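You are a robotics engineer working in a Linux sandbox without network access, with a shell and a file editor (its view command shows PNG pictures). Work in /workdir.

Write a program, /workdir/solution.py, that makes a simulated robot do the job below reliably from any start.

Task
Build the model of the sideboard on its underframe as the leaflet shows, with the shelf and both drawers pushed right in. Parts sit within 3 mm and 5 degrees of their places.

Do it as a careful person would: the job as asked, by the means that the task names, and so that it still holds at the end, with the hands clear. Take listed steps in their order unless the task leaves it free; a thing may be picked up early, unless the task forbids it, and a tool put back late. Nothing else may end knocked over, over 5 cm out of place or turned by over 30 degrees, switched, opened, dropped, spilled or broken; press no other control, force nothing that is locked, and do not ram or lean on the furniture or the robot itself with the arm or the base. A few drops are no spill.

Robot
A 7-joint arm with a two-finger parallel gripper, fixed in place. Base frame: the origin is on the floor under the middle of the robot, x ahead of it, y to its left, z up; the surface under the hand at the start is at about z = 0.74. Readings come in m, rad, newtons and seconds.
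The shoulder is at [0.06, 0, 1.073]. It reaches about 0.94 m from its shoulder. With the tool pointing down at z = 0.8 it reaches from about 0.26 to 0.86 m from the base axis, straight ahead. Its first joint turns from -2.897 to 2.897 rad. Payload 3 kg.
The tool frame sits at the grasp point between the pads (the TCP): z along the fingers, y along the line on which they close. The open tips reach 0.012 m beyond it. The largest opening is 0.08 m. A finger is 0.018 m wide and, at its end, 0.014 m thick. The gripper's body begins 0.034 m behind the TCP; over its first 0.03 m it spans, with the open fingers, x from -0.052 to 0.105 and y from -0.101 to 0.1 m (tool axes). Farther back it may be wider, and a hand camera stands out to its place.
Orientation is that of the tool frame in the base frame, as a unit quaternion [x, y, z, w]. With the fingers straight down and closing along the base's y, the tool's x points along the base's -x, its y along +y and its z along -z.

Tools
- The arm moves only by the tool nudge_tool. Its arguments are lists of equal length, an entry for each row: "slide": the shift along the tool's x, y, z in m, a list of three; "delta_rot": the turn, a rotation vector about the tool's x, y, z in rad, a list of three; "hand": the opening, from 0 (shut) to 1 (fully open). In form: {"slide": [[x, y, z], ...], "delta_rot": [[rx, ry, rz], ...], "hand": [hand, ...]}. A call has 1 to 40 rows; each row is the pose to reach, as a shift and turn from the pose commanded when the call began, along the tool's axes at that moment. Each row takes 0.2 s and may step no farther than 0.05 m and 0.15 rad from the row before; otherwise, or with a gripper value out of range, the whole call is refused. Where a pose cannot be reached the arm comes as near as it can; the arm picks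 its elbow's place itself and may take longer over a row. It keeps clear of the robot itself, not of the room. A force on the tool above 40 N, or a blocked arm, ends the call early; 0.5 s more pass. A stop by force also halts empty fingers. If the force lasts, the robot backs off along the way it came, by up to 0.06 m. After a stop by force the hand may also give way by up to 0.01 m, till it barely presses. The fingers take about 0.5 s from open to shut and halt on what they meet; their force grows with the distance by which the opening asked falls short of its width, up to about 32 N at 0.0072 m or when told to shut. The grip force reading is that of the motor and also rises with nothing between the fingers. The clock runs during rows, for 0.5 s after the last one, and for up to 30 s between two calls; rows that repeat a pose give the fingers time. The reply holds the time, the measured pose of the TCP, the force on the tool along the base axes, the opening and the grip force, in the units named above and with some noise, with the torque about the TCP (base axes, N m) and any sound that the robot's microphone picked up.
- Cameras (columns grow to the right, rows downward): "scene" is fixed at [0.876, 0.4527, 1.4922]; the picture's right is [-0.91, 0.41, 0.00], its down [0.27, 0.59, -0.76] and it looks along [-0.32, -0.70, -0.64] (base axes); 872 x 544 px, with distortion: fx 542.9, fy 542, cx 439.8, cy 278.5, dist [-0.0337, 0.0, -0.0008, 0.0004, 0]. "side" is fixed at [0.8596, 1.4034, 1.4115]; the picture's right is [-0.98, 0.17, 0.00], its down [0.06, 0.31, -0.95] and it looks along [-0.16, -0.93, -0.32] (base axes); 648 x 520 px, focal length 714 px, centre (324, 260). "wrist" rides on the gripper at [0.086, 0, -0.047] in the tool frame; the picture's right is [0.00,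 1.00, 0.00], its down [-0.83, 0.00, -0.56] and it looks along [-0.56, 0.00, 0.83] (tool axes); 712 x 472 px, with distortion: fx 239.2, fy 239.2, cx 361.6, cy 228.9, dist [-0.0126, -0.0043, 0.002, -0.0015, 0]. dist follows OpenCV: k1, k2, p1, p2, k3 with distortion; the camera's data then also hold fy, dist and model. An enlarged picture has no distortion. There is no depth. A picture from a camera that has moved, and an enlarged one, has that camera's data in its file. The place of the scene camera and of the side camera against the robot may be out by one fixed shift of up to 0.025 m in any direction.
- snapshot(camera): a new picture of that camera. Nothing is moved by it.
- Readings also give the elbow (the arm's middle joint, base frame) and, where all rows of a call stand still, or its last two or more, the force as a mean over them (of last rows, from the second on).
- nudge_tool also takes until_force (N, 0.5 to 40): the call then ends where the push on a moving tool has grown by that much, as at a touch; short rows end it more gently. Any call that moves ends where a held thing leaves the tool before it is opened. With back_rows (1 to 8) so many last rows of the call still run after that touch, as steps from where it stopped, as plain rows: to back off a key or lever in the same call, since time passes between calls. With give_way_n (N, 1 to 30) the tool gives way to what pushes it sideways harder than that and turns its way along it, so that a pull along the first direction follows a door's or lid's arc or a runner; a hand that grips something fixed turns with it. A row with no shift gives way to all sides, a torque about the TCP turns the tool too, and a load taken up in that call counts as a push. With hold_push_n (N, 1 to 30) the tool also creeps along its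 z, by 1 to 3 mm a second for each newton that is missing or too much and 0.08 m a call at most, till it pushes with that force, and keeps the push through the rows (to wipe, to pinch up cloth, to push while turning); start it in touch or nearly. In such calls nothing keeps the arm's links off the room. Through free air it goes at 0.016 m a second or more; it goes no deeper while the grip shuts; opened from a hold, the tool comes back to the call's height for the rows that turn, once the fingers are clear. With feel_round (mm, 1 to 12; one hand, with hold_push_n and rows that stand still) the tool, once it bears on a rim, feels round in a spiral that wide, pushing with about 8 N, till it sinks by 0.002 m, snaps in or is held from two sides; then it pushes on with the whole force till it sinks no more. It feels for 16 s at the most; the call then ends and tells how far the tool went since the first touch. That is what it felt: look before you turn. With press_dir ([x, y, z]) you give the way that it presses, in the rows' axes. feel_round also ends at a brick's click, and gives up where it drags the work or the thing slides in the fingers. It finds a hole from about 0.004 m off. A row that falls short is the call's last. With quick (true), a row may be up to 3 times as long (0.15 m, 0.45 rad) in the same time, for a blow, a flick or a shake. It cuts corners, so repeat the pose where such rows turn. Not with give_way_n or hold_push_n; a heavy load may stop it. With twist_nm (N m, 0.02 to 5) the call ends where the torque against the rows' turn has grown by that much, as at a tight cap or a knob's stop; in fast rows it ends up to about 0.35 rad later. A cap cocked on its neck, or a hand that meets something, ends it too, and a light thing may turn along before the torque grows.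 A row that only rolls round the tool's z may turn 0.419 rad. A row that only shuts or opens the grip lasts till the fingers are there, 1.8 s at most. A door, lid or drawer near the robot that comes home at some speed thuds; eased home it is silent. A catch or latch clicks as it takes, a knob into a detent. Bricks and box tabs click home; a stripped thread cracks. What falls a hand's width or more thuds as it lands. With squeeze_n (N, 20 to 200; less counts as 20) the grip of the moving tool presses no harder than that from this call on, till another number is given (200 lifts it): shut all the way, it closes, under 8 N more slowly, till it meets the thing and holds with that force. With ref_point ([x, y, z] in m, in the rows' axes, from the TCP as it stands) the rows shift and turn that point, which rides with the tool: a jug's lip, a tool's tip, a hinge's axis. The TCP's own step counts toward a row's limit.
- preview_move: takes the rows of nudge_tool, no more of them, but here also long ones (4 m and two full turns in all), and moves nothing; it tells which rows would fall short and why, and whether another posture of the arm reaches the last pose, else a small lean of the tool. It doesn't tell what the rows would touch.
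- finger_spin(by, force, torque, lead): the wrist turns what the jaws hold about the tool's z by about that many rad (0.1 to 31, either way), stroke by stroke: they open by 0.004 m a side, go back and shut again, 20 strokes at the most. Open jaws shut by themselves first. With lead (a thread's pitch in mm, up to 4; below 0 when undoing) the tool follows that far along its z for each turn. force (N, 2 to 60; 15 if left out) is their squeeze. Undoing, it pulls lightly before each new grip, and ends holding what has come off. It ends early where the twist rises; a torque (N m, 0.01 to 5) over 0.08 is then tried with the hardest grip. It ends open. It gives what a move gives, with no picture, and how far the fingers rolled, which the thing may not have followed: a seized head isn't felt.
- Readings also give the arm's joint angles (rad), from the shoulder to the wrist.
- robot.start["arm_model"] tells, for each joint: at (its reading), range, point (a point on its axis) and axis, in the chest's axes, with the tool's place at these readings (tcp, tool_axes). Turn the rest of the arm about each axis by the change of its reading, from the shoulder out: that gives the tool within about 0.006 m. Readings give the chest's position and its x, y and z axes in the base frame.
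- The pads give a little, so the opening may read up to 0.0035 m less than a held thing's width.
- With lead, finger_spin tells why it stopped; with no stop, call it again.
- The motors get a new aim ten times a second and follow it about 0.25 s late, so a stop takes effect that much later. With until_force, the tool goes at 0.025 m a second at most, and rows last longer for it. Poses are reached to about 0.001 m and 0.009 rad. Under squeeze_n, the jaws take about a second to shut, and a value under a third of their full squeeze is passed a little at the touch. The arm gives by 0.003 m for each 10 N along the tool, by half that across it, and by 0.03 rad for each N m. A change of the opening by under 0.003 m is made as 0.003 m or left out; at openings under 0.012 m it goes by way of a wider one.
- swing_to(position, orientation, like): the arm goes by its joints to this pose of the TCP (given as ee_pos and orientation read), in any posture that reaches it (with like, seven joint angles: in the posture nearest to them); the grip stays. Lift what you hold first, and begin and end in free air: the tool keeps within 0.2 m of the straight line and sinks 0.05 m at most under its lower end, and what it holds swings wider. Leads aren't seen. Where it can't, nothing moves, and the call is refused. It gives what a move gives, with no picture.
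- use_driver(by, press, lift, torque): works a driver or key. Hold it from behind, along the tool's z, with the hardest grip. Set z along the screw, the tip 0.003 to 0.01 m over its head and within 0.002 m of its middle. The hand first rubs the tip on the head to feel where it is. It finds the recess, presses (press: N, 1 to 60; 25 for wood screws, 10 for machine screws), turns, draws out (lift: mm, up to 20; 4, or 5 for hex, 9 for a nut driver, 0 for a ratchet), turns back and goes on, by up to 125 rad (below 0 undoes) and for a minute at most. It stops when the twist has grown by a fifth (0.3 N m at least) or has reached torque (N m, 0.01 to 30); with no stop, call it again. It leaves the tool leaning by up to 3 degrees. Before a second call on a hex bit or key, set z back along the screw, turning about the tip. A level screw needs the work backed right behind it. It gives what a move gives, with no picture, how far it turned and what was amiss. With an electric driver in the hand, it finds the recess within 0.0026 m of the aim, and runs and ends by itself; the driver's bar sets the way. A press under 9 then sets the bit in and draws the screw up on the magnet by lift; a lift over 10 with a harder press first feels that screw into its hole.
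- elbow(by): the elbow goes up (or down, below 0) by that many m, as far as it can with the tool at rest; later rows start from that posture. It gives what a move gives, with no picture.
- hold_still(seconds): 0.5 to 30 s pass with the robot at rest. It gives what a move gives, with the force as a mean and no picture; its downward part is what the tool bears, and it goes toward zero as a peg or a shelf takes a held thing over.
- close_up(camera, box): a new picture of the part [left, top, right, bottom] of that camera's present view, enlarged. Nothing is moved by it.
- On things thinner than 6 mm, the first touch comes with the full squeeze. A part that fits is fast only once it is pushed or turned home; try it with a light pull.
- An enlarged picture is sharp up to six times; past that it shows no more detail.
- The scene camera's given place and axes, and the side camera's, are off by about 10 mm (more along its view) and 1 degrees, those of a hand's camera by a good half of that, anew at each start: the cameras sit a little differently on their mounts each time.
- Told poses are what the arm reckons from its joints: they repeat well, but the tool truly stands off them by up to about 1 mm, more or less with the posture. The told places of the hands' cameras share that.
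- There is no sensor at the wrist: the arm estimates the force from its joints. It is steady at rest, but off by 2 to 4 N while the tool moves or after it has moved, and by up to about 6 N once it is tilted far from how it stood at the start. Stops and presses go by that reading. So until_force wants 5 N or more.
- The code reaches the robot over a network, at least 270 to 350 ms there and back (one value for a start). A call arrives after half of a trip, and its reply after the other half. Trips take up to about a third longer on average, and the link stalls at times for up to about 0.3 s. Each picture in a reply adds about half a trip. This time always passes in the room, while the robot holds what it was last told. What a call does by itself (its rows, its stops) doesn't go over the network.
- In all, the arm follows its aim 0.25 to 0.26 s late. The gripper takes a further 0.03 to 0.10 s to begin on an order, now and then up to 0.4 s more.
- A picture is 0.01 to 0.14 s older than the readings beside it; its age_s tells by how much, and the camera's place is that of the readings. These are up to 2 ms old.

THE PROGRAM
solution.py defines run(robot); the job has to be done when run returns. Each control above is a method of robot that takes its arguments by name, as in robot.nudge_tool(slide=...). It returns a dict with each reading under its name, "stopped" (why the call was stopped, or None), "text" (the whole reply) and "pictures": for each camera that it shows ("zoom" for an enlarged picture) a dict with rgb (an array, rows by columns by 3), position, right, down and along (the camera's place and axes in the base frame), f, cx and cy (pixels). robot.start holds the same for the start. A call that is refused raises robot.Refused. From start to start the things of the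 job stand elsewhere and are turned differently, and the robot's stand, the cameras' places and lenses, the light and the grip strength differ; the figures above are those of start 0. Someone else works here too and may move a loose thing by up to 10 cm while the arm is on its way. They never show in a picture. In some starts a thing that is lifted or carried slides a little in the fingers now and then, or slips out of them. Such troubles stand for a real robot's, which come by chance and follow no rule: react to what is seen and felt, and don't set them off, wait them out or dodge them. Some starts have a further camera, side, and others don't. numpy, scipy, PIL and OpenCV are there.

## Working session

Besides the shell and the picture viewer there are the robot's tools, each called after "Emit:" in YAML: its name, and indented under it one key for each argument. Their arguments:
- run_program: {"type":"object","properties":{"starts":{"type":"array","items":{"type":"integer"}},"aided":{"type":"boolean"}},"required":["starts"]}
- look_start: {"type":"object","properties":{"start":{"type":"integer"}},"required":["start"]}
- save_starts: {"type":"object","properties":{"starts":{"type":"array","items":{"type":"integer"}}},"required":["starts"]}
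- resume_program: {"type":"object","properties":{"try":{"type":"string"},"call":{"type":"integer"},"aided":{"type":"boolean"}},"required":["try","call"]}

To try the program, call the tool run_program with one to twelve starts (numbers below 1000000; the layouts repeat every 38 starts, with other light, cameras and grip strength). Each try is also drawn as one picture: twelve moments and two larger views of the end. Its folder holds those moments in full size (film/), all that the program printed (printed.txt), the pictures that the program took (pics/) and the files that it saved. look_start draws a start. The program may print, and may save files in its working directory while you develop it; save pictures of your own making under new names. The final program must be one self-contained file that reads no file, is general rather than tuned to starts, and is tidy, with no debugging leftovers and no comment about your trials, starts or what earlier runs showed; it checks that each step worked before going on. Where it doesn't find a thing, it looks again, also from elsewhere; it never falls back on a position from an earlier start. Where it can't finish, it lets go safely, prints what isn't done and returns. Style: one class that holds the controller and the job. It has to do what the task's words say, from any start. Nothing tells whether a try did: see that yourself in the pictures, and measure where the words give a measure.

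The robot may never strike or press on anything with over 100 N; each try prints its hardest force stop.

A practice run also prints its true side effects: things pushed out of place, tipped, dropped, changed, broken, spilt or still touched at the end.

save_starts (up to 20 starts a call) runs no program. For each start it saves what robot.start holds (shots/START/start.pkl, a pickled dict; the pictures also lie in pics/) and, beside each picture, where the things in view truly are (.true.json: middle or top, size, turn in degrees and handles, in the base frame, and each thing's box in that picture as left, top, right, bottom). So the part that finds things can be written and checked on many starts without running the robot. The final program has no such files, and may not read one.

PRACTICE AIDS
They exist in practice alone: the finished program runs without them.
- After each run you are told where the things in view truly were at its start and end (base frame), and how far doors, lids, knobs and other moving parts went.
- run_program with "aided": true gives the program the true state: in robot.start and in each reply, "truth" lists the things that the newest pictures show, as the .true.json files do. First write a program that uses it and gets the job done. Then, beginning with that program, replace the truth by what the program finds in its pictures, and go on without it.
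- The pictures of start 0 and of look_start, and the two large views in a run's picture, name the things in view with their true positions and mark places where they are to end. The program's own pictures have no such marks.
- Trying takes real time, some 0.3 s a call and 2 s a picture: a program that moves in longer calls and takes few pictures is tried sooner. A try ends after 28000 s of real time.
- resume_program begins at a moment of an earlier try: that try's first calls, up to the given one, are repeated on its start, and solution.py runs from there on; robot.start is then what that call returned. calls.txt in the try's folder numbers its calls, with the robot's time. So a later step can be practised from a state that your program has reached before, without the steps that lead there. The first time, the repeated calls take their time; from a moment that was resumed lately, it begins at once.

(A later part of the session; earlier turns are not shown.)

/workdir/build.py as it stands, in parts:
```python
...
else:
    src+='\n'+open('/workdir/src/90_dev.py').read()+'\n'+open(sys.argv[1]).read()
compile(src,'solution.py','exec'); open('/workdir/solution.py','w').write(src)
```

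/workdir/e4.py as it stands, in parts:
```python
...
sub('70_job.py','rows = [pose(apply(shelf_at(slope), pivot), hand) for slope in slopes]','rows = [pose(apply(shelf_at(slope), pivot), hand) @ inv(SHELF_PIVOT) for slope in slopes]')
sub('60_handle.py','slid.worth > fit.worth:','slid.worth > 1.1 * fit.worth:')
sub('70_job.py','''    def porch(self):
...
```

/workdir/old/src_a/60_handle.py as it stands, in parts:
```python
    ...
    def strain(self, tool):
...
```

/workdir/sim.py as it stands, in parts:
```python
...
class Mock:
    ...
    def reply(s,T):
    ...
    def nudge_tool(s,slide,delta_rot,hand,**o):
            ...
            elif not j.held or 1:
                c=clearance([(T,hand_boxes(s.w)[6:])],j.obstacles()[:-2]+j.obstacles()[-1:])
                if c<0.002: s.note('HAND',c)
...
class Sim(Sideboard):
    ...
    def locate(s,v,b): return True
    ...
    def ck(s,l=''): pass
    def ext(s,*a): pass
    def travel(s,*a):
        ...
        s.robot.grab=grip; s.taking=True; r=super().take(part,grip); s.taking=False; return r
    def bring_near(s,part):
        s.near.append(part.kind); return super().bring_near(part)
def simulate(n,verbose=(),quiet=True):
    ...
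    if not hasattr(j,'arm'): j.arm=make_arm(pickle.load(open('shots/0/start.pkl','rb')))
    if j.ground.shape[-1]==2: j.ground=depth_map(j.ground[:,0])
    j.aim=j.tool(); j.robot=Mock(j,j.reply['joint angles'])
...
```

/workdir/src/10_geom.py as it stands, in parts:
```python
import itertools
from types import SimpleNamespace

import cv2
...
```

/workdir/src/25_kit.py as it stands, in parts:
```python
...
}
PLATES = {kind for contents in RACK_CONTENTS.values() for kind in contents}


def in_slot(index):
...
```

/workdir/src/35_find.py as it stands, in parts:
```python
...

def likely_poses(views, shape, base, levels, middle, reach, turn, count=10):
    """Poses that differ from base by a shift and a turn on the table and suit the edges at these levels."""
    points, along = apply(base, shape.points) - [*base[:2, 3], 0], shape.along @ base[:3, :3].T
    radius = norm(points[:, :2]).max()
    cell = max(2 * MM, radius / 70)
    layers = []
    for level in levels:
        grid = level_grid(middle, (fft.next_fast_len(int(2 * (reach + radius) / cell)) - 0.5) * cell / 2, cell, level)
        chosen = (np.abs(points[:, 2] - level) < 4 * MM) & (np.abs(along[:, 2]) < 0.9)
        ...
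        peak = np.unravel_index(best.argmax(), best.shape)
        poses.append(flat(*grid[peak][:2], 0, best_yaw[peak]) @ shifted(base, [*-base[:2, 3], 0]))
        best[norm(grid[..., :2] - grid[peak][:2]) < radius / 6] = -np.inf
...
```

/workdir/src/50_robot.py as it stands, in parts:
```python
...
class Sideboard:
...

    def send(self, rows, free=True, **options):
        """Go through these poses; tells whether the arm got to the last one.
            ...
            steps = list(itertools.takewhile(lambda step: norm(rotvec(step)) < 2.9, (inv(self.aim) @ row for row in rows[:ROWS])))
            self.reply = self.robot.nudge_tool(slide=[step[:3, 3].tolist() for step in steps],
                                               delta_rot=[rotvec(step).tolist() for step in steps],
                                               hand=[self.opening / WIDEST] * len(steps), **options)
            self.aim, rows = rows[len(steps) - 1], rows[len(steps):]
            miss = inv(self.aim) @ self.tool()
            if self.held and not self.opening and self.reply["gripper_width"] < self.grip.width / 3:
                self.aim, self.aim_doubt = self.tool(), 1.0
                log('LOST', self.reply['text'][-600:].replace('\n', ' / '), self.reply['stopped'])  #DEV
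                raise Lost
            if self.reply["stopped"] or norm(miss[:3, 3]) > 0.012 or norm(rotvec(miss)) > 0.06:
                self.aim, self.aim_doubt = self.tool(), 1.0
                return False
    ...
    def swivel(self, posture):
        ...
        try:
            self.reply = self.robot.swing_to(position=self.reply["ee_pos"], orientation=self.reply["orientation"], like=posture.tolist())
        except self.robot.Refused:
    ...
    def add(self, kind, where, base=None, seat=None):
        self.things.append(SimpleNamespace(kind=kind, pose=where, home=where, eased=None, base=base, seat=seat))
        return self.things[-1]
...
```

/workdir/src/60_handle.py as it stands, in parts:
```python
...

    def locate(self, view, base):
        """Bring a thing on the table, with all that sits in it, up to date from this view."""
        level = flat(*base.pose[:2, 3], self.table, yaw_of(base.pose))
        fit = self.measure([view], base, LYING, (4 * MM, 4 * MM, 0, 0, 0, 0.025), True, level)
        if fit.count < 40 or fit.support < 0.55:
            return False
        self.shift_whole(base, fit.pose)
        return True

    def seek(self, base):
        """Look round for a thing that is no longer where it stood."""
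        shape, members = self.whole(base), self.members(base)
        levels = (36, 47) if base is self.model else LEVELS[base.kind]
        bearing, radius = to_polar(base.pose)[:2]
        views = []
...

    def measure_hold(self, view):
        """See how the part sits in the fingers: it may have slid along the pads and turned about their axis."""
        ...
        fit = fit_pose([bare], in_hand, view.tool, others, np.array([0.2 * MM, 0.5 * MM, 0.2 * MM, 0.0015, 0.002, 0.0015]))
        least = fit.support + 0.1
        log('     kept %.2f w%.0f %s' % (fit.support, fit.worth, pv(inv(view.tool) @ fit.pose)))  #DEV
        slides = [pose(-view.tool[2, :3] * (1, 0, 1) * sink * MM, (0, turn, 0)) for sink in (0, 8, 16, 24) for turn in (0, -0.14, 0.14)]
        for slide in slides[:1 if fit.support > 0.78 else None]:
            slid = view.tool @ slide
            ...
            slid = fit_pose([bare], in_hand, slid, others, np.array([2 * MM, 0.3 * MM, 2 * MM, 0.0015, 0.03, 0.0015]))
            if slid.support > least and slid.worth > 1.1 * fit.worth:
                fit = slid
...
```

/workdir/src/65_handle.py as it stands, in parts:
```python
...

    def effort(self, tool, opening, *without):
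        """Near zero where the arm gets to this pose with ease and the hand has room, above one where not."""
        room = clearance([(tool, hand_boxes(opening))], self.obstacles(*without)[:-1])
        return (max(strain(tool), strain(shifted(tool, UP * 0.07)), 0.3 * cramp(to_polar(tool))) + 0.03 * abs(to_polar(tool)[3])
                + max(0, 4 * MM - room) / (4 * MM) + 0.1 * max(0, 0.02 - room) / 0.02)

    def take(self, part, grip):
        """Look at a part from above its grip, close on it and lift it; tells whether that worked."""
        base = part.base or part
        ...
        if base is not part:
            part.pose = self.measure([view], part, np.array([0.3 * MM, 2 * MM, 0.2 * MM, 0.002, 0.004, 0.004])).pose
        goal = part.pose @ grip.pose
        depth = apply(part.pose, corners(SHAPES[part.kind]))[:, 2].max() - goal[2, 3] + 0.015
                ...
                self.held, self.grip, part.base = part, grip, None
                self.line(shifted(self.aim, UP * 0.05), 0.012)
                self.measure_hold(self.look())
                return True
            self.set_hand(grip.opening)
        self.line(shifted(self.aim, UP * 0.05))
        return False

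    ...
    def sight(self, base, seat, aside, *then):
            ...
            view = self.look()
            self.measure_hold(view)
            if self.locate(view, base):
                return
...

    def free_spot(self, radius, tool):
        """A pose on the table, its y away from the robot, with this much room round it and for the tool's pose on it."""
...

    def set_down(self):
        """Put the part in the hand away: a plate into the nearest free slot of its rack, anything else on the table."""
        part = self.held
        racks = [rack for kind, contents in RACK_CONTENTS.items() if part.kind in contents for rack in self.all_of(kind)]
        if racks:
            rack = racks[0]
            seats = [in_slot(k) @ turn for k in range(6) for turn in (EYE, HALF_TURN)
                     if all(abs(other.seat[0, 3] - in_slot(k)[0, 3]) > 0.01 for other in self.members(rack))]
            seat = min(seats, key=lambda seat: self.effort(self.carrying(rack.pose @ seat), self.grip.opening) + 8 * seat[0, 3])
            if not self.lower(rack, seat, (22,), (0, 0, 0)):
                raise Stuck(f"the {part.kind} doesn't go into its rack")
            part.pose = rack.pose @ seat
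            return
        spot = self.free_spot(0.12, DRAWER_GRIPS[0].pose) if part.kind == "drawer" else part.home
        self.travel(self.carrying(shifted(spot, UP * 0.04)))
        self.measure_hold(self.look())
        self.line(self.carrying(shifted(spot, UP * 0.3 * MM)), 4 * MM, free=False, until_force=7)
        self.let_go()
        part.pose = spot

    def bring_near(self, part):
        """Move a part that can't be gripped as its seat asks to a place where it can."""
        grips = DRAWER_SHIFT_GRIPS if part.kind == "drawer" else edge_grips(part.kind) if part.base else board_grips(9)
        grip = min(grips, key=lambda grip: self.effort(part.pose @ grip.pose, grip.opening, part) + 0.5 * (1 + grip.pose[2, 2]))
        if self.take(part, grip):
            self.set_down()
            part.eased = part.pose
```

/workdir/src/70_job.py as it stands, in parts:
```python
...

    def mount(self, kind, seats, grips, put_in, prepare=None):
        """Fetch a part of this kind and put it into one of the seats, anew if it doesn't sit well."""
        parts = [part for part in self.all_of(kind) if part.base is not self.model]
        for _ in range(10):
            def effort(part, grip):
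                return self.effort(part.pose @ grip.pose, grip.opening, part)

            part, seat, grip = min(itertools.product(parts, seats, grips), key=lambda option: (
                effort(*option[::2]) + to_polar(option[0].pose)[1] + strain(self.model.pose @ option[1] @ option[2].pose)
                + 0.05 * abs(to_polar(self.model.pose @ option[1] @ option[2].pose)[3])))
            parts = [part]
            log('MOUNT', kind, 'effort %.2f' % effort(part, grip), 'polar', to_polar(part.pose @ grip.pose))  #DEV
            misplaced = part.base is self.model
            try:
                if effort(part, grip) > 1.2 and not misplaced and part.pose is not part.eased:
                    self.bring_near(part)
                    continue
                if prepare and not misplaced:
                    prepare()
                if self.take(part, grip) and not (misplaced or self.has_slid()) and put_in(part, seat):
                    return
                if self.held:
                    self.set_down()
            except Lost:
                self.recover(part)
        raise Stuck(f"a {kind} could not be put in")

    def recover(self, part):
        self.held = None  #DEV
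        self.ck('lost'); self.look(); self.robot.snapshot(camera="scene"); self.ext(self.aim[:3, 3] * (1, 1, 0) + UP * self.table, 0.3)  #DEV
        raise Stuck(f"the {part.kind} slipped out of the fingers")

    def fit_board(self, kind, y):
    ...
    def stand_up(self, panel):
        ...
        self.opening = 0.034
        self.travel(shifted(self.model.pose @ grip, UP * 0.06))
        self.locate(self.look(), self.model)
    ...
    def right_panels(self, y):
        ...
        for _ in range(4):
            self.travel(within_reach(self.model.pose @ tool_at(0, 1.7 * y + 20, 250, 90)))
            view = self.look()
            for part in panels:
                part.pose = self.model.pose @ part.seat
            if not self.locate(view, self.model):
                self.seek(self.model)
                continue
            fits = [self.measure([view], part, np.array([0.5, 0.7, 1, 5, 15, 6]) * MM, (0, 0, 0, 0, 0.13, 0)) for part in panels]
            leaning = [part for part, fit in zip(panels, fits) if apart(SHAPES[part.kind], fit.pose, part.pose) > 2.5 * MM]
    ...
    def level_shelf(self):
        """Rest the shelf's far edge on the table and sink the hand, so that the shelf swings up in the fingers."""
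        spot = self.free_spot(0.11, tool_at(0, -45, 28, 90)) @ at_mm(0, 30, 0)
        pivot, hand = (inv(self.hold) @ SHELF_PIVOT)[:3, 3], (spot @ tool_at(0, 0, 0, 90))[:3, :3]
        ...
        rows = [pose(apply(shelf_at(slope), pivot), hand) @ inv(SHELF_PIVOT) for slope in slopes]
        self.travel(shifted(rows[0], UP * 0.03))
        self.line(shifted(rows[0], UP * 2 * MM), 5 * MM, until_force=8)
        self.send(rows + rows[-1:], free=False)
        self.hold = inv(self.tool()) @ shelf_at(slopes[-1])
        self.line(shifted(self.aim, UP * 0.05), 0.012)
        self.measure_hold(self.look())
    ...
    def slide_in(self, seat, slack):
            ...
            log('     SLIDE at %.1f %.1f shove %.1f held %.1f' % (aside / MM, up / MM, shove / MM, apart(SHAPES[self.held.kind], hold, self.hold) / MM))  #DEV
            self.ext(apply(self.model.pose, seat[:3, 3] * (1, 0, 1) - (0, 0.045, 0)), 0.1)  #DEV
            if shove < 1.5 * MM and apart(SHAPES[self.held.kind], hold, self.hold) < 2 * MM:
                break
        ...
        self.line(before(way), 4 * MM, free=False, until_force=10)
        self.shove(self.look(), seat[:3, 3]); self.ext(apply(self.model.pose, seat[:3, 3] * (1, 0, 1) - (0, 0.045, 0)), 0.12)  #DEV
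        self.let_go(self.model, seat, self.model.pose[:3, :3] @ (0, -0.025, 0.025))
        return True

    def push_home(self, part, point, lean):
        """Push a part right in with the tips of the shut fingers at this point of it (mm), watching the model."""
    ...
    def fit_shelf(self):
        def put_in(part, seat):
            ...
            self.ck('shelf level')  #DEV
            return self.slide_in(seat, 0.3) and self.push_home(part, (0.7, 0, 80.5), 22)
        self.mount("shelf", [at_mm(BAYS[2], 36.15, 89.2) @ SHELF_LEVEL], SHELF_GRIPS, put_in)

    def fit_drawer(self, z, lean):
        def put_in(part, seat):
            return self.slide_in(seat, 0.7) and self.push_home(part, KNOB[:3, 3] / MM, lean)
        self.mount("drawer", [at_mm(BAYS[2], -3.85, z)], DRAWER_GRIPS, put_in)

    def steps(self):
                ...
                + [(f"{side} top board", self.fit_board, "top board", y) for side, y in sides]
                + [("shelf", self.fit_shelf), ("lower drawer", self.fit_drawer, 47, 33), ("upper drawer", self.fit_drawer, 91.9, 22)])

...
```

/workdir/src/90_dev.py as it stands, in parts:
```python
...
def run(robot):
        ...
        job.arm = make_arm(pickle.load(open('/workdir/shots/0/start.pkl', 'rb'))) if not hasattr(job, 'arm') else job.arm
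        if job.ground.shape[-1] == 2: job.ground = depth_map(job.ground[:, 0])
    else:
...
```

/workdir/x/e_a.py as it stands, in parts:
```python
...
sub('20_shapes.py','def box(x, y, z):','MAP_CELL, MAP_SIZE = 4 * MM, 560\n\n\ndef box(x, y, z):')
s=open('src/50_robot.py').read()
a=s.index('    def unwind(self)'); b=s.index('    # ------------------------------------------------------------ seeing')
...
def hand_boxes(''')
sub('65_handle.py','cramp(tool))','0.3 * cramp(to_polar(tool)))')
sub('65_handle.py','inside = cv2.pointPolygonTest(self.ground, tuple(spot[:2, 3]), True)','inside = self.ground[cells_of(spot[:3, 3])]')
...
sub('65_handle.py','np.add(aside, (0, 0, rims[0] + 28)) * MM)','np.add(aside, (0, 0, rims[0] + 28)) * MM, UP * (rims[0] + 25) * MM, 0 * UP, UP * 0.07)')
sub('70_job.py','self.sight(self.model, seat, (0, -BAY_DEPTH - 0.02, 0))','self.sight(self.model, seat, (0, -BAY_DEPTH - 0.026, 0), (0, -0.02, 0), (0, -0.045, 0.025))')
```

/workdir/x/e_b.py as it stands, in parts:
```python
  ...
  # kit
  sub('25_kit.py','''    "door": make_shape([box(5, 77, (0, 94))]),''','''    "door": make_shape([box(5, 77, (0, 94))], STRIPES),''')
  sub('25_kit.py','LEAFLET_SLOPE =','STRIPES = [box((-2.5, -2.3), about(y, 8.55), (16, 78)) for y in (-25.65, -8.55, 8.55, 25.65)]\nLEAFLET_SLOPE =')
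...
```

```bash
cd /workdir; grep -h "LOST" runs/026_start*/log.txt | sed -E 's/.*(.{150})$/\1/' | cut -c1-200; grep -h " send " runs/026_start5/log.txt | grep -oE " w[0-9]\.[0-9]" | sort | uniq -c | tr '\n' ' '
cat > x/e_c.py <<'E'
import sys; sys.path.insert(0,'x')
from e_b import cut, sub
# vision
sub('35_find.py','def likely_poses(views, shape, base, levels, middle, reach, turn, count=10):','def likely_poses(views, shape, table, levels, middle, reach, turn, count):')
sub('35_find.py','"""Poses that differ from base by a shift and a turn on the table and suit the edges at these levels."""\n    points, along = apply(base, shape.points) - [*base[:2, 3], 0], shape.along @ base[:3, :3].T\n','"""Poses of a shape on the table that suit the edges at these levels over it (mm)."""\n    points, along = shape.points, shape.along\n')
sub('35_find.py','    for level in levels:\n        grid = level_grid(middle, (fft.next_fast_len(int(2 * (reach + radius) / cell)) - 0.5) * cell / 2, cell, level)','    for level in np.array(levels) * MM:\n        grid = level_grid(middle, (fft.next_fast_len(int(2 * (reach + radius) / cell)) - 0.5) * cell / 2, cell, table + level)')
sub('35_find.py','poses.append(flat(*grid[peak][:2], 0, best_yaw[peak]) @ shifted(base, [*-base[:2, 3], 0]))','poses.append(flat(*grid[peak][:2], table, best_yaw[peak]))')
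s=open('src/30_vision.py').read()
open('src/30_vision.py','w').write(s.rstrip()+'''


def settle(views, shape, where, others):
    """Fit all six freedoms of a shape, from a rough guess of its pose."""
    middle = pose(shape.points.mean(0))
    shape, where = join([(shape, inv(middle))]), where @ middle
    ranges = np.r_[1, 1, 1, 1 / np.array([norm(np.delete(shape.points, k, 1)).max() for k in range(3)])]
    for way in (9 * MM, 5 * MM, 3 * MM):
        for freedoms in ((0, 0, 1, 1, 1, 0), (1, 1, 0, 0, 0, 1)):
            where = search_pose(views, shape, where, others, way * ranges * freedoms, 5)
    for _ in range(2):
        fit = fit_pose(views, shape, where, others, 2 * MM * ranges)
        where = fit.pose
    fit.pose = where @ inv(middle)
    return fit

''')
# robot
cut('50_robot.py','find','''    def find(self, views, shape, levels, middle, reach, without=(), two_ways=True, rest=EYE, count=10):
        """Places for a shape that rests so on the table, clear of the known things and of each other, the best first."""
        others, resting = self.solids(*without), join([(shape, rest)])
        taken, fits, seen = others + [ROBOT_COLUMN], [], []

        def is_free(where):
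            return clearance([(where @ rest, shape.hull[None])], taken) > -8 * MM

        for guess in filter(is_free, likely_poses(views, resting, self.table, levels, middle, reach, np.pi * (2 - two_ways), count)):
            guess = search_pose(views, resting, guess, others, (5 * MM, 5 * MM, 0, 0, 0, 0.04), 4)
            fits += [fit_pose(views, resting, guess @ turn, others, LYING) for turn in (EYE, HALF_TURN)[:1 + two_ways]]
        for fit in sorted(fits, key=lambda fit: -fit.support):
            if fit.count > 40 and is_free(fit.pose):
                fit.pose = fit.pose @ rest
                seen.append(fit)
                taken.append((fit.pose, shape.hull[None]))
        return seen

''')
cut('50_robot.py','obstacles','')
sub('50_robot.py','home=where, eased=None,','home=where, handled=False,')
sub('50_robot.py','''            self.reply = self.robot.nudge_tool(slide=[step[:3, 3].tolist() for step in steps],
                                               delta_rot=[rotvec(step).tolist() for step in steps],
                                               hand=[self.opening / WIDEST] * len(steps), **options)
''','''            self.heed(self.robot.nudge_tool(slide=[step[:3, 3].tolist() for step in steps],
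                                            delta_rot=[rotvec(step).tolist() for step in steps],
                                            hand=[self.opening / WIDEST] * len(steps), **options))
''')
sub('50_robot.py','''            if self.held and not self.opening and self.reply["gripper_width"] < self.grip.width / 3:
                self.aim, self.aim_doubt = self.tool(), 1.0
                log('LOST', self.reply['text'][-600:].replace('\\n', ' / '), self.reply['stopped'])  #DEV
                raise Lost
''','')
sub('50_robot.py','    def send(self, rows','''    def heed(self, reply):
        """Keep the readings of a move, and see that the part is still in the fingers."""
        self.reply = reply
        if self.held:
            gone = reply["gripper_width"] < self.grip.width / 3
            if reply["stopped"] or not gone:
                self.held.pose = self.tool() @ self.hold
            if gone:
                self.held, self.aim, self.aim_doubt = None, self.tool(), 1.0
                log('LOST', reply['stopped'])  #DEV
                raise Lost

    def send(self, rows''')
sub('50_robot.py','self.reply = self.robot.swing_to(position=self.reply["ee_pos"], orientation=self.reply["orientation"], like=posture.tolist())','self.heed(self.robot.swing_to(position=self.reply["ee_pos"], orientation=self.reply["orientation"], like=posture.tolist()))')
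# seeing
cut('60_handle.py','locate','''    def locate(self, view, base):
        """Bring a thing on the table, with all that sits in it, up to date from this view."""
        level = flat(*base.pose[:2, 3], self.table, yaw_of(base.pose))
        rest = inv(level) @ base.pose if apart(SHAPES[base.kind], level, base.pose) > 4 * MM else EYE
        shape, others = join([(self.whole(base), rest)]), self.solids(base, *self.members(base))
        where = search_pose([view], shape, base.pose @ inv(rest), others, (4 * MM, 4 * MM, 0, 0, 0, 0.025))
        fit = fit_pose([view], shape, where, others, LYING, level)
        log('     locate %s sup %.2f n%d d %s' % (base.kind, fit.support, fit.count, pv(rest @ inv(base.pose) @ fit.pose)))  #DEV
        if fit.count < 40 or fit.support < 0.55:
            return False
        self.shift_whole(base, fit.pose @ rest)
        return True

''')
cut('60_handle.py','seek','''    def seek(self, base, *likely):
        """Look round for a thing that is no longer where it stood; these poses of it are likely."""
        bearing, radius = to_polar(base.pose @ pose(SHAPES[base.kind].hull.mean(0)))[:2]
        views = []
        for reach, least, tour in ((0.16, 0.72, ((-0.12, -0.06, 0.5), (0, 0.05, 0), (0.12, -0.06, -0.5))),
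                                   (0.3, 0.58, ((0.2, 0.04, -1.2), (0, -0.16, 0), (-0.2, 0.04, 1.2)))):
            for sideways, outward, twist in tour:
                near = np.clip(radius + outward, 0.32, 0.72)
                self.travel(from_polar(bearing + sideways / near, near, self.table + 0.29, twist))
                views.append(self.look())
            pickle.dump((views, self.things, self.things.index(base), likely, self.table), open('seek%04d.pkl' % self.robot.n, 'wb'))  #DEV
            fit = self.best_pose(views, base, reach, likely)
            log('NOTE seek', base.kind, fit and '%.2f %s' % (fit.support, pv(fit.pose)))  #DEV
            if fit and fit.support > least:
                self.shift_whole(base, fit.pose)
                if base.kind == "drawer":
                    self.tell_front(views, base)
                return
        raise Stuck(f"the {base.kind} was not found again")

    def best_pose(self, views, base, reach, likely):
        """The best fit of a thing near where it was last known; a part may also lean on something."""
        shape, without = self.whole(base), [base, *self.members(base)]
        others, middle = self.solids(*without), apply(base.pose, shape.hull.mean(0))

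        def found(rest, levels, count):
            return self.find(views, shape, levels, middle, reach, without, False, rest, count)[:2]

        def top_down(rest):
            heights = apply(rest, corners(shape))[:, 2] / MM
            return np.arange(heights.max(), heights.min() + 3, -8)

        def merit(fit):
            return fit.worth * fit.support

        rest = lying(base.kind)[0]
        fits = found(rest, (36, 47, 144) if base is self.model else LEVELS.get(base.kind, top_down(rest)), 10)
        for fit in fits:
            fit.worth *= 1.15
        if base.kind in PARTS:
            fits += [settle(views, shape, where, others) for where in [fit.pose for fit in fits] + list(likely)]
            if max((fit.support for fit in fits if fit.worth > 300), default=0) < 0.8:
                guesses = sorted((fit for rest in leaning(base.kind) for fit in found(rest, top_down(rest), 3)), key=merit)
                fits += [settle(views, shape, fit.pose, others) for fit in guesses[-10:]]
        if not fits:
            return None
        best = max(fits, key=merit)
        where = max((best.pose @ turn for turn in like_poses(base.kind)), key=lambda where: where[2, 2])
        sides = [fit_pose(views, shape, where @ turn, others, np.full(6, 0.2 * MM)) for turn in (EYE, HALF_TURN)]
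        best.pose = max(sides, key=lambda fit: fit.worth * (1 + 0.03 * fit.pose[:3, 0] @ base.pose[:3, 0])).pose
        return best

''')
sub('25_kit.py','PLATES = {kind for contents in RACK_CONTENTS.values() for kind in contents}\n','PLATES = {kind for contents in RACK_CONTENTS.values() for kind in contents}\nPARTS = PLATES | {"bottom board", "top board", "drawer"}\n')
sub('60_handle.py','def measure_hold(self, view):','def measure_hold(self, view, far=True):')
sub('60_handle.py','        least = fit.support + 0.1\n','        kept = fit.support\n')
sub('60_handle.py','for sink in (0, 8, 16, 24) for turn in (0, -0.14, 0.14)]\n        for slide in slides[:1 if fit.support > 0.78 else None]:','for sink in (0, 8, 16, 24) for turn in (0, -0.14, 0.14)]\n        for slide in slides[:None if far and kept < 0.78 else 1]:')
sub('60_handle.py','if slid.support > least and','if slid.support > kept + (0.1 if slide is slides[0] else 0.2) and')
# handling
cut('65_handle.py','effort','''    def effort(self, tool, opening, *without):
        """Near zero where the arm gets to this pose with ease and the hand has room, above one where not."""
        table = flat(0, 0, self.table), np.array([box(3000, 3000, (-600, -4))])
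        room = clearance([(tool, hand_boxes(opening))], self.solids(*without) + [ROBOT_COLUMN, table], 0.02)
        return (max(strain(tool), strain(shifted(tool, UP * 0.07)), 0.3 * cramp(to_polar(tool))) + 0.03 * abs(to_polar(tool)[3])
                + max(0, 4 * MM - room) / (2 * MM) + 0.1 * (1 - room / 0.02))

''')
sub('65_handle.py','''            part.pose = self.measure([view], part, np.array([0.3 * MM, 2 * MM, 0.2 * MM, 0.002, 0.004, 0.004])).pose
''','''            loose = 10 * part.handled
            spread = np.array([0.3 + 0.1 * loose, 2, 0.2, 2, 4 + 10 * loose, 4 + loose]) * MM
            part.pose = self.measure([view], part, spread, (MM, 0, 0, 0, 0.17, 0) if loose else None).pose
''')
sub('65_handle.py','                self.line(shifted(self.aim, UP * 0.05), 0.012)\n','                self.line(within_reach(shifted(self.aim, UP * 0.05)), 0.012)\n')
sub('65_handle.py','        self.line(shifted(self.aim, UP * 0.05))\n        return False','        self.line(within_reach(shifted(self.aim, UP * 0.05)))\n        return False')
cut('65_handle.py','free_spot','''    def free_spot(self, solids, tools, *spots):
        """A pose on the table, its y about away from the robot, with room for these solids and easy for these tool poses."""
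        bare = np.uint8(height_map(self.solids() + [ROBOT_COLUMN], 0) == 0)
        room = np.minimum(cv2.distanceTransform(bare, cv2.DIST_L2, 5) * MAP_CELL, self.ground + 0.03)
        spots = np.array([*spots] + [flat(*from_polar(bearing, distance, 0)[:2, 3], self.table, bearing - np.pi / 2 + yaw)
                                     for bearing in to_polar(self.model.pose)[0] + np.arange(-1, 1.01, 0.08)
                                     for distance in np.arange(0.37, 0.72, 0.03) for yaw in (0, -0.4, 0.4)])
        merits = (np.minimum(room[cells_of(carried(filling(solids, 0.02), spots))].min(1), 0.07)
                  - 0.02 * norm(spots[:, :3, 3] - self.aim[:3, 3]) - 0.05 * np.abs(norm(spots[:, :2, 3] - SHOULDER[:2]) - 0.53))
        return spots[max(np.argsort(merits)[-100:], key=lambda k: merits[k] - 0.06 * sum(self.effort(spots[k] @ tool, WIDEST) for tool in tools))]

    def free_slot(self):
        """The best rack and seat in it for the part in the hand, if the hand can put it into one."""
        def effort(rack, seat):
            return self.effort(self.carrying(rack.pose @ seat), self.grip.opening)

        kind = self.held.kind
        slots = [(rack, in_slot(k) @ turn) for rack in self.things if kind in RACK_CONTENTS.get(rack.kind, ())
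                 or kind in PANELS and rack.kind in RACK_CONTENTS
                 for k in range(6) if all(abs(other.seat[0, 3] - RACK_SLOTS[k] * MM) > 0.01 for other in self.members(rack))
                 for turn in (EYE, HALF_TURN)]
        return min((slot for slot in slots if effort(*slot) < 1.2), default=None,
                   key=lambda slot: effort(*slot) + 8 * slot[1][0, 3] + (kind not in RACK_CONTENTS[slot[0].kind]))

''')
cut('65_handle.py','set_down','''    def set_down(self):
        """Put the part in the hand away: a plate into a rack where the hand can, anything else on the table."""
        part, slot = self.held, self.free_slot()
        part.handled = True
        if slot and self.lower(*slot, (22,), (0, 0, 0)):
            part.pose = part.base.pose @ part.seat
            return
        rest = min(lying(part.kind), key=lambda rest: self.carrying(rest)[2, 2])

        def tool_on(spot):
            tool = self.carrying(spot @ rest)
            lowest = filling([(tool, hand_boxes(WIDEST))], 1)[:, 2].min()
            return shifted(tool, UP * (0.3 * MM + max(0, spot[2, 3] - lowest)))

        grips = drawer_grips(28) if part.kind == "drawer" else []
        spot = self.free_spot([(rest, SHAPES[part.kind].hull[None])], [tool_on(EYE)] + [grip.pose for grip in grips],
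                              *[part.home] * ("board" in part.kind))
        self.travel(within_reach(shifted(tool_on(spot), UP * 0.04)), tool_on(spot))
        self.measure_hold(self.look())
        self.line(shifted(tool_on(spot), UP * 0.012))
        if not self.line(tool_on(spot), 3 * MM, free=False, until_force=7) and self.aim[2, 3] > tool_on(spot)[2, 3] + 4 * MM:
            self.line(tool_on(spot), 3 * MM, free=False, until_force=12)
        self.let_go()
        part.pose = spot @ rest

''')
cut('65_handle.py','bring_near','''    def bring_near(self, part):
        """Move a part that can't be gripped as its seat asks to a place where it can."""
        def effort(where, grip):
            return self.effort(where @ grip.pose, grip.opening, part)

        where, grip = min(itertools.product([part.pose @ turn for turn in like_poses(part.kind)], spare_grips(part.kind)),
                          key=lambda option: effort(*option) + 0.5 * (1 + option[1].pose[2, 2]) + 0.2 * (option[1].width < 0.01))
        log('NOTE near effort %.2f' % effort(where, grip), pv(grip.pose), to_polar(where @ grip.pose))  #DEV
        if effort(where, grip) > 2:
            raise Stuck(f"the hand has no room to take the {part.kind}")
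        part.pose = where
        if self.take(part, grip):
            self.set_down()

''')
# job
cut('70_job.py','mount','''    def mount(self, kind, seats, grips, put_in, prepare=None):
        """Fetch a part of this kind and put it into one of the seats, anew if it doesn't sit well."""
        def effort(part, grip):
            return self.effort(part.pose @ grip.pose, grip.opening, part)

        def trouble(part, seat, grip):
            tool = self.model.pose @ seat @ grip.pose
            polar = to_polar(tool)
            return (effort(part, grip) + to_polar(part.pose)[1] + strain(tool) + 0.05 * abs(polar[3])
                    + 0.2 * cramp(polar - (0, 0.1, 0, 0, 0, 0)))

        parts = [part for part in self.all_of(kind) if part.base is not self.model]
        for _ in range(14):
            part, seat, grip = min(itertools.product(parts, seats, grips), key=lambda option: trouble(*option))
            parts, misplaced, origin = [part], part.base is self.model, (part.base, part.pose)
            log('MOUNT', kind, 'effort %.2f' % effort(part, grip), 'polar', to_polar(part.pose @ grip.pose))  #DEV
            try:
                if effort(part, grip) > (2 if part.handled else 1.2) and not misplaced:
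                    self.bring_near(part)
                    continue
                if prepare and not misplaced:
                    prepare()
                if self.take(part, grip) and not (misplaced or self.has_slid()) and put_in(part, seat):
                    return
                if self.held:
                    self.set_down()
            except Lost:
                if self.recover(part, *origin, seat):
                    return
        raise Stuck(f"a {kind} could not be put in")

''')
cut('70_job.py','recover','''    def recover(self, part, base, origin, seat):
        """Find a part that has slipped out of the fingers; tells whether it fell into its seat."""
        self.ck('lost')  #DEV
        shape, seated = SHAPES[part.kind], self.model.pose @ seat
        part.handled = False
        self.set_hand(self.grip.opening)
        self.line(within_reach(shifted(self.aim, UP * 0.07)))
        self.seek(part, *[where for where in (origin, seated) if norm((where - part.pose)[:2, 3]) < 0.05])
        if apart(shape, part.pose, seated) < 2.2 * MM:
            part.base, part.seat, part.pose = self.model, seat, seated
        elif base is not self.model and apart(shape, part.pose, origin) < 4 * MM:
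            part.base = base
        return part.base is self.model

''')
sub('70_job.py','spot = self.free_spot(0.11, tool_at(0, -45, 28, 90)) @ at_mm(0, 30, 0)','spot = self.free_spot([(EYE, np.array([box(90, (-70, 35), 1)]))], [tool_at(0, -45, 28, 90)]) @ at_mm(0, 30, 0)')
sub('70_job.py','self.travel(shifted(rows[0], UP * 0.03))','self.travel(shifted(rows[0], UP * 0.03), rows[0], rows[-1], shifted(rows[-1], UP * 0.05))')
sub('70_job.py','''        self.hold = inv(self.tool()) @ shelf_at(slopes[-1])
''','''        self.hold = inv(self.tool()) @ shelf_at(slopes[-1])
''')
sub('70_job.py','self.travel(shifted(self.model.pose @ grip, UP * 0.06))','self.travel(shifted(self.model.pose @ grip, UP * 0.06), self.model.pose @ grip)')
sub('70_job.py','            self.measure_hold(view)\n            self.locate(view, self.model)','            self.measure_hold(view, far=False)\n            self.locate(view, self.model)')
sub('70_job.py','            self.measure_hold(view)\n            shove','            self.measure_hold(view, far=False)\n            shove')
sub('70_job.py',"        self.shove(self.look(), seat[:3, 3]); self.ext(apply(self.model.pose, seat[:3, 3] * (1, 0, 1) - (0, 0.045, 0)), 0.12)  #DEV\n","")
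sub('70_job.py',"            self.ext(apply(self.model.pose, seat[:3, 3] * (1, 0, 1) - (0, 0.045, 0)), 0.1)  #DEV\n","")
cut('70_job.py','push_home','''    def view_model(self, tool, points=None):
        """Look at the model from this pose in its frame, and bring it up to date."""
        for _ in range(3):
            self.travel(within_reach(self.model.pose @ tool))
            view = self.look(None if points is None else apply(self.model.pose, points))
            if self.locate(view, self.model):
                return view
            self.seek(self.model)
        raise Stuck("the model can't be made out")

    def sticks_out(self, part):
        """How far the shelf or a drawer stands out of its bay, as seen from above."""
        part.pose = self.model.pose @ part.seat
        view = self.view_model(tool_at(BAYS[2], -14, 190, 90), filling([(EYE, np.array([box((-50, 128), (-60, -30), (30, 144))]))], 1))
        along = np.abs(part.seat[1, :3])
        fit = self.measure([view], part, np.r_[0.5 * MM + 4 * MM * along, 0.01, 0.01, 0.01], np.r_[6 * MM * along, 0, 0, 0])
        log('     WAY %.2f %s' % (fit.support, pv(inv(self.model.pose) @ fit.pose @ inv(part.seat))))  #DEV
        return (part.seat - inv(self.model.pose) @ fit.pose)[1, 3] if fit.support > 0.45 else 0.012

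    def push_home(self, part, point, lean):
        """Push a part right in with the tips of the shut fingers at this point of it (mm), watching the model."""
        spot = apply(part.seat, np.array(point) * MM)

        def before(way):
            return self.model.pose @ flat(*spot - (0, way, 0)) @ tool_at(0, 0, 0, 90, -lean) @ at_mm(9, 0, -12)

        self.opening = 0
        left = (part.seat - inv(self.model.pose) @ part.pose)[1, 3]
        for beyond in (0.7, 1.5, 2.3):
            self.travel(before(left + 0.022), before(0))
            self.locate(self.look(), self.model)
            self.line(before(left + 0.014))
            for way in np.linspace(left, -beyond * MM, 2 + int(abs(left) / (7 * MM)))[1:]:
                self.line(before(way), 2.5 * MM, free=False, until_force=12)
                part.pose = self.model.pose @ shifted(part.seat, (0, -way, 0))
                if way > 0 and self.shove(self.look(), spot) > 2.5 * MM:
                    log('NOTE shoved at %.1f' % (way / MM))  #DEV
                    break
            self.ext(apply(self.model.pose, spot), 0.1)  #DEV
            self.line(before(way + 6 * MM), 2 * MM, 0, free=False)
            self.line(before(way + 0.028))
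            left = way if way > 6 * MM else self.sticks_out(part)
            if left < (1.4 if beyond < 2 else 3) * MM:
                return True
        raise Stuck(f"the {part.kind} doesn't go right in")

''')
sub('70_job.py','''            self.travel(within_reach(self.model.pose @ tool_at(0, 1.7 * y + 20, 250, 90)))
            view = self.look()
            for part in panels:
                part.pose = self.model.pose @ part.seat
            if not self.locate(view, self.model):
                self.seek(self.model)
                continue
''','''            for part in panels:
                part.pose = self.model.pose @ part.seat
            view = self.view_model(tool_at(0, 1.7 * y + 20, 250, 90))
''')
sub('70_job.py','(0.7, 0, 80.5), 22)','(1.6, 0, 80.5), 24)')
sub('70_job.py','def fit_drawer(self, z, lean):','def fit_drawer(self, z, grips, lean):')
sub('70_job.py','DRAWER_GRIPS, put_in)','grips, put_in)')
sub('70_job.py','("lower drawer", self.fit_drawer, 47, 33), ("upper drawer", self.fit_drawer, 91.9, 22)])','("lower drawer", self.fit_drawer, 47, drawer_grips(28), 33),\n                   ("upper drawer", self.fit_drawer, 91.9, drawer_grips(22, 8), 15)])')
cut('70_job.py','build','''    def inspect(self):
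        """The kinds of the parts that a last look at the model shows out of place."""
        for part in self.members(self.model):
            part.pose = self.model.pose @ part.seat
        views = [self.view_model(tool_at(x, -40, 215, 90)) for x in (-70, 70)]
        fits = [(part, self.measure(views, part, np.array([1, 1, 1, 10, 10, 10]) * MM, np.array([4, 4, 4, 0, 0, 0]) * MM))
                for part in self.members(self.model)]
        log('NOTE inspect', ' '.join('%.1f/%.2f/%d' % (apart(SHAPES[part.kind], part.pose, fit.pose) / MM, fit.support, fit.count) for part, fit in fits))  #DEV
        return [part.kind for part, fit in fits if fit.count > 100 and (fit.support < 0.35 or apart(SHAPES[part.kind], part.pose, fit.pose) > 3 * MM)]

    def withdraw(self):
        """Put down what the hand holds, and take it clear of everything."""
        with suppress(Stuck, Lost, self.robot.Refused):
            if self.held:
                self.set_down()
        with suppress(Stuck, Lost, self.robot.Refused):
            if self.held:
                self.line(shifted(self.aim, UP * (self.table - self.aim[2, 3])), 5 * MM, free=False, until_force=6)
                self.let_go()
            self.travel(from_polar(to_polar(self.aim)[0], 0.42, 1.08))

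    def build(self):
        """Do the whole job, and say what is left of it."""
        steps = self.steps()
        try:
            if self.model is None:  #DEV
                self.survey(); self.ck('surveyed')  #DEV
            while self.done < len(steps):
                name, method, *arguments = steps[self.done]
                log('STEP', self.done, name)  #DEV
                method(*arguments)
                self.done += 1
                self.ck('done %d' % self.done)  #DEV
            amiss = self.inspect()
            print(f"All parts are put in, but these seem out of place: {', '.join(amiss)}." if amiss else "The sideboard is built.")
        except (Stuck, self.robot.Refused) as trouble:
            print(f"Stopped: {trouble}. Not done: {', '.join(step[0] for step in steps[self.done:]) or 'the last check'}.")
        self.withdraw()
''')
sub('10_geom.py','import itertools\n','import itertools\nfrom contextlib import suppress\n')
sub('90_dev.py',"        if job.ground.shape","        for t in job.things: t.handled = getattr(t, 'handled', False)\n        if job.ground.shape")
E
PYTHONPATH=. python3 x/e_c.py && python3 build.py x/full.py && sed -i 's/    if j.ground.shape\[-1\]==2/    for t in j.things: t.handled=False\n    if j.ground.shape[-1]==2/; s/    def ext(s,\*a): pass/    def ext(s,*a): pass\n    def shove(s,*a): return 0/' sim.py
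export OMP_NUM_THREADS=1 OPENBLAS_NUM_THREADS=1; (python3 sim.py 33,10,3,0,1,2,4,5,6,8,9 > /tmp/s1.txt 2>&1 & python3 sim.py 12,29,7,11,13,15,19,21,24,31,35 > /tmp/s2.txt 2>&1; wait); cat /tmp/s1.txt /tmp/s2.txt
```

```text
 left the tool; the commanded pose is now the measured one stopped in row 18: the held thing left the tool; the commanded pose is now the measured one
 left the tool; the commanded pose is now the measured one stopped in row 11: the held thing left the tool; the commanded pose is now the measured one
g left the tool; the commanded pose is now the measured one stopped in row 5: the held thing left the tool; the commanded pose is now the measured one
g left the tool; the commanded pose is now the measured one stopped in row 5: the held thing left the tool; the commanded pose is now the measured one
     24  w0.0      66  w4.6      40  w6.4       2  w7.8      12  w9.0 Traceback (most recent call last):
  File "/workdir/sim.py", line 92, in <module>
    for n in (map(int,sys.argv[1].split(',')) if len(sys.argv)>1 else range(38)): simulate(n,[int(a) for a in sys.argv[2:]])
                                                                                  ~~~~~~~~^^^^^^^^^^^^^^^^^^^^^^^^^^^^^^^^^^
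  File "/workdir/sim.py", line 88, in simulate
    with contextlib.redirect_stdout(io.StringIO() if quiet else sys.stdout) as out: j.build()
                                                                                    ~~~~~~~^^
  File "src", line 1676, in build
  File "src", line 1472, in fit_board
  File "src", line 1440, in mount
  File "/workdir/sim.py", line 73, in take
    s.robot.grab=grip; s.taking=True; r=super().take(part,grip); s.taking=False; return r
                                        ~~~~~~~~~~~~^^^^^^^^^^^
  File "src", line 1237, in take
  File "src", line 933, in line
  File "/workdir/sim.py", line 71, in send
    return super().send(rows,free,**o)
           ~~~~~~~~~~~~^^^^^^^^^^^^^^^
  File "src", line 916, in send
  File "/workdir/sim.py", line 41, in nudge_tool
    c=clearance([(T,hand_boxes(s.w)[6:])],j.obstacles()[:-2]+j.obstacles()[-1:])
                                          ^^^^^^^^^^^
AttributeError: 'Sim' object has no attribute 'obstacles'
Traceback (most recent call last):
  File "/workdir/sim.py", line 92, in <module>
    for n in (map(int,sys.argv[1].split(',')) if len(sys.argv)>1 else range(38)): simulate(n,[int(a) for a in sys.argv[2:]])
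                                                                                  ~~~~~~~~^^^^^^^^^^^^^^^^^^^^^^^^^^^^^^^^^^
  File "/workdir/sim.py", line 88, in simulate
    with contextlib.redirect_stdout(io.StringIO() if quiet else sys.stdout) as out: j.build()
                                                                                    ~~~~~~~^^
  File "src", line 1676, in build
  File "src", line 1472, in fit_board
  File "src", line 1440, in mount
  File "/workdir/sim.py", line 73, in take
    s.robot.grab=grip; s.taking=True; r=super().take(part,grip); s.taking=False; return r
                                        ~~~~~~~~~~~~^^^^^^^^^^^
  File "src", line 1237, in take
  File "src", line 933, in line
  File "/workdir/sim.py", line 71, in send
    return super().send(rows,free,**o)
           ~~~~~~~~~~~~^^^^^^^^^^^^^^^
  File "src", line 916, in send
  File "/workdir/sim.py", line 41, in nudge_tool
    c=clearance([(T,hand_boxes(s.w)[6:])],j.obstacles()[:-2]+j.obstacles()[-1:])
                                          ^^^^^^^^^^^
AttributeError: 'Sim' object has no attribute 'obstacles'
```

```bash
cd /workdir; sed -i 's/j.obstacles()\[:-2\]+j.obstacles()\[-1:\]/j.solids()+[(flat(0,0,j.table),np.array([box(3000,3000,(-100,0))]))]/' sim.py
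cat > simall.sh <<'E'
export OMP_NUM_THREADS=1 OPENBLAS_NUM_THREADS=1; (python3 sim.py ${1:-33,10,3,0,1,2,4,5,6,8,9} > /tmp/s1.txt 2>&1 & python3 sim.py ${2:-12,29,7,11,13,15,19,21,24,31,35} > /tmp/s2.txt 2>&1; wait); cat /tmp/s1.txt /tmp/s2.txt | sed -e "s/done 18 //; s/'//g; s/=0\./=./g; s/=-0\./=-./g"
E
bash simall.sh
```

```text
33 rows 2179 swivels 59 t 26 [wide panel, drawer]  0:bar@T>take=.168 13:bar@T>take=.136 13:bar@take=.139 13:bar@T>sight=.143 15:bar@T>sight=.127 15:lim q4@T>sight=.019 15:bar@T>push_home=.164 15:reach@T>view_model=-.009 16:lim q7@T>take=-.020 17:lim q7@T>take=-.021 17:lim q1@T>set_down=-.218 17:lim q1@set_down=-.232 17:lim q1@let_go=-.232 17:lim q1@T>take=-.208 17:bar@T>sight=.161 17:bar@slide_in=.165
10 rows 2110 swivels 31 t 22 [drawer, drawer]  13:bar@T>take=.145 13:bar@take=.165 13:bar@T>sight=.166 13:lim q4@T>sight=.002 15:reach@T>push_home=-.005 15:reach@T>view_model=-.016 16:room@T>take=-.001 16:HAND@take=-.001 16:room@T>set_down=.006 17:bar@T>sight=.146 17:lim q4@T>sight=.044 17:lim q6@T>sight=-.017 17:bar@slide_in=.150
3 rows 2123 swivels 22 t 23 [drawer, drawer]  15:room@T>level_shelf=.000 15:HAND@level_shelf=.000 16:reach@T>sight=-.002 16:reach@T>view_model=-.034
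0 rows 2342 swivels 44 t 27 [upright, upright, drawer, drawer]  13:bar@T>take=.167 13:lim q1@T>sight=-.003 15:lim q4@T>sight=.049 15:lim q7@T>sight=.037 15:lim q4@T>push_home=.017 17:lim q1@T>sight=.041 17:bar@T>sight=.154 17:bar@slide_in=.158
1 rows 2137 swivels 26 t 23 [drawer, drawer]  15:room@T>level_shelf=.008 15:room@T>sight=.008 15:bar@T>sight=.148 15:bar@T>push_home=.168 15:reach@T>view_model=-.013 16:lim q7@T>take=-.268 16:reach@T>sight=-.004 16:reach@T>view_model=-.072 17:lim q6@take=.015 17:bar@T>sight=.153 17:bar@slide_in=.156
2 rows 2243 swivels 12 t 22 [upright, wide panel]  16:room@T>sight=-.000 16:bar@T>sight=.157
4 rows 2430 swivels 9 t 24 [upright, upright, wide panel, drawer, drawer]  16:lim q6@T>push_home=.034 16:lim q6@push_home=.050
5 rows 2113 swivels 14 t 23 [drawer, drawer]  2:lim q7@T>sight=.024 16:reach@T>sight=-.014
6 rows 2504 swivels 3 t 26 [narrow panel, narrow panel, wide panel, drawer, drawer]  
8 rows 2097 swivels 20 t 23 [drawer, drawer]  15:lim q4@T>level_shelf=-.040 15:reach@T>view_model=-.004 16:room@T>set_down=.003 17:bar@T>sight=.166
9 rows 2068 swivels 17 t 22 [upright]  16:room@T>take=.007
12 rows 1935 swivels 18 t 20 []  16:reach@T>view_model=-.007
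29 rows 2119 swivels 33 t 22 [drawer, drawer]  16:lim q4@T>sight=.040 16:bar@T>view_model=.167 17:room@T>take=.004 17:room@T>set_down=.008 17:bar@T>sight=.165
7 rows 2078 swivels 24 t 22 [drawer]  15:bar@T>sight=.146 15:bar@T>push_home=.158 15:reach@T>view_model=-.047 16:lim q4@T>sight=-.020 16:reach@T>view_model=-.005 17:room@T>set_down=.004 17:bar@T>sight=.136 17:lim q4@T>sight=.044 17:lim q6@T>sight=-.011 17:reach@T>sight=-.004
11 rows 2299 swivels 17 t 25 [upright, upright, drawer, drawer]  13:bar@T>take=.145 13:bar@take=.157 13:bar@T>sight=.158
13 rows 2173 swivels 5 t 21 [narrow panel, wide panel]  
Traceback (most recent call last):
  File "/workdir/sim.py", line 92, in <module>
    for n in (map(int,sys.argv[1].split(,)) if len(sys.argv)>1 else range(38)): simulate(n,[int(a) for a in sys.argv[2:]])
                                                                                  ~~~~~~~~^^^^^^^^^^^^^^^^^^^^^^^^^^^^^^^^^^
  File "/workdir/sim.py", line 88, in simulate
    with contextlib.redirect_stdout(io.StringIO() if quiet else sys.stdout) as out: j.build()
                                                                                    ~~~~~~~^^
  File "src", line 1676, in build
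  File "src", line 1631, in fit_drawer
  File "src", line 1436, in mount
  File "/workdir/sim.py", line 75, in bring_near
    s.near.append(part.kind); return super().bring_near(part)
                                     ~~~~~~~~~~~~~~~~~~^^^^^^
  File "src", line 1414, in bring_near
  File "src", line 1393, in set_down
AttributeError: types.SimpleNamespace object has no attribute home
```

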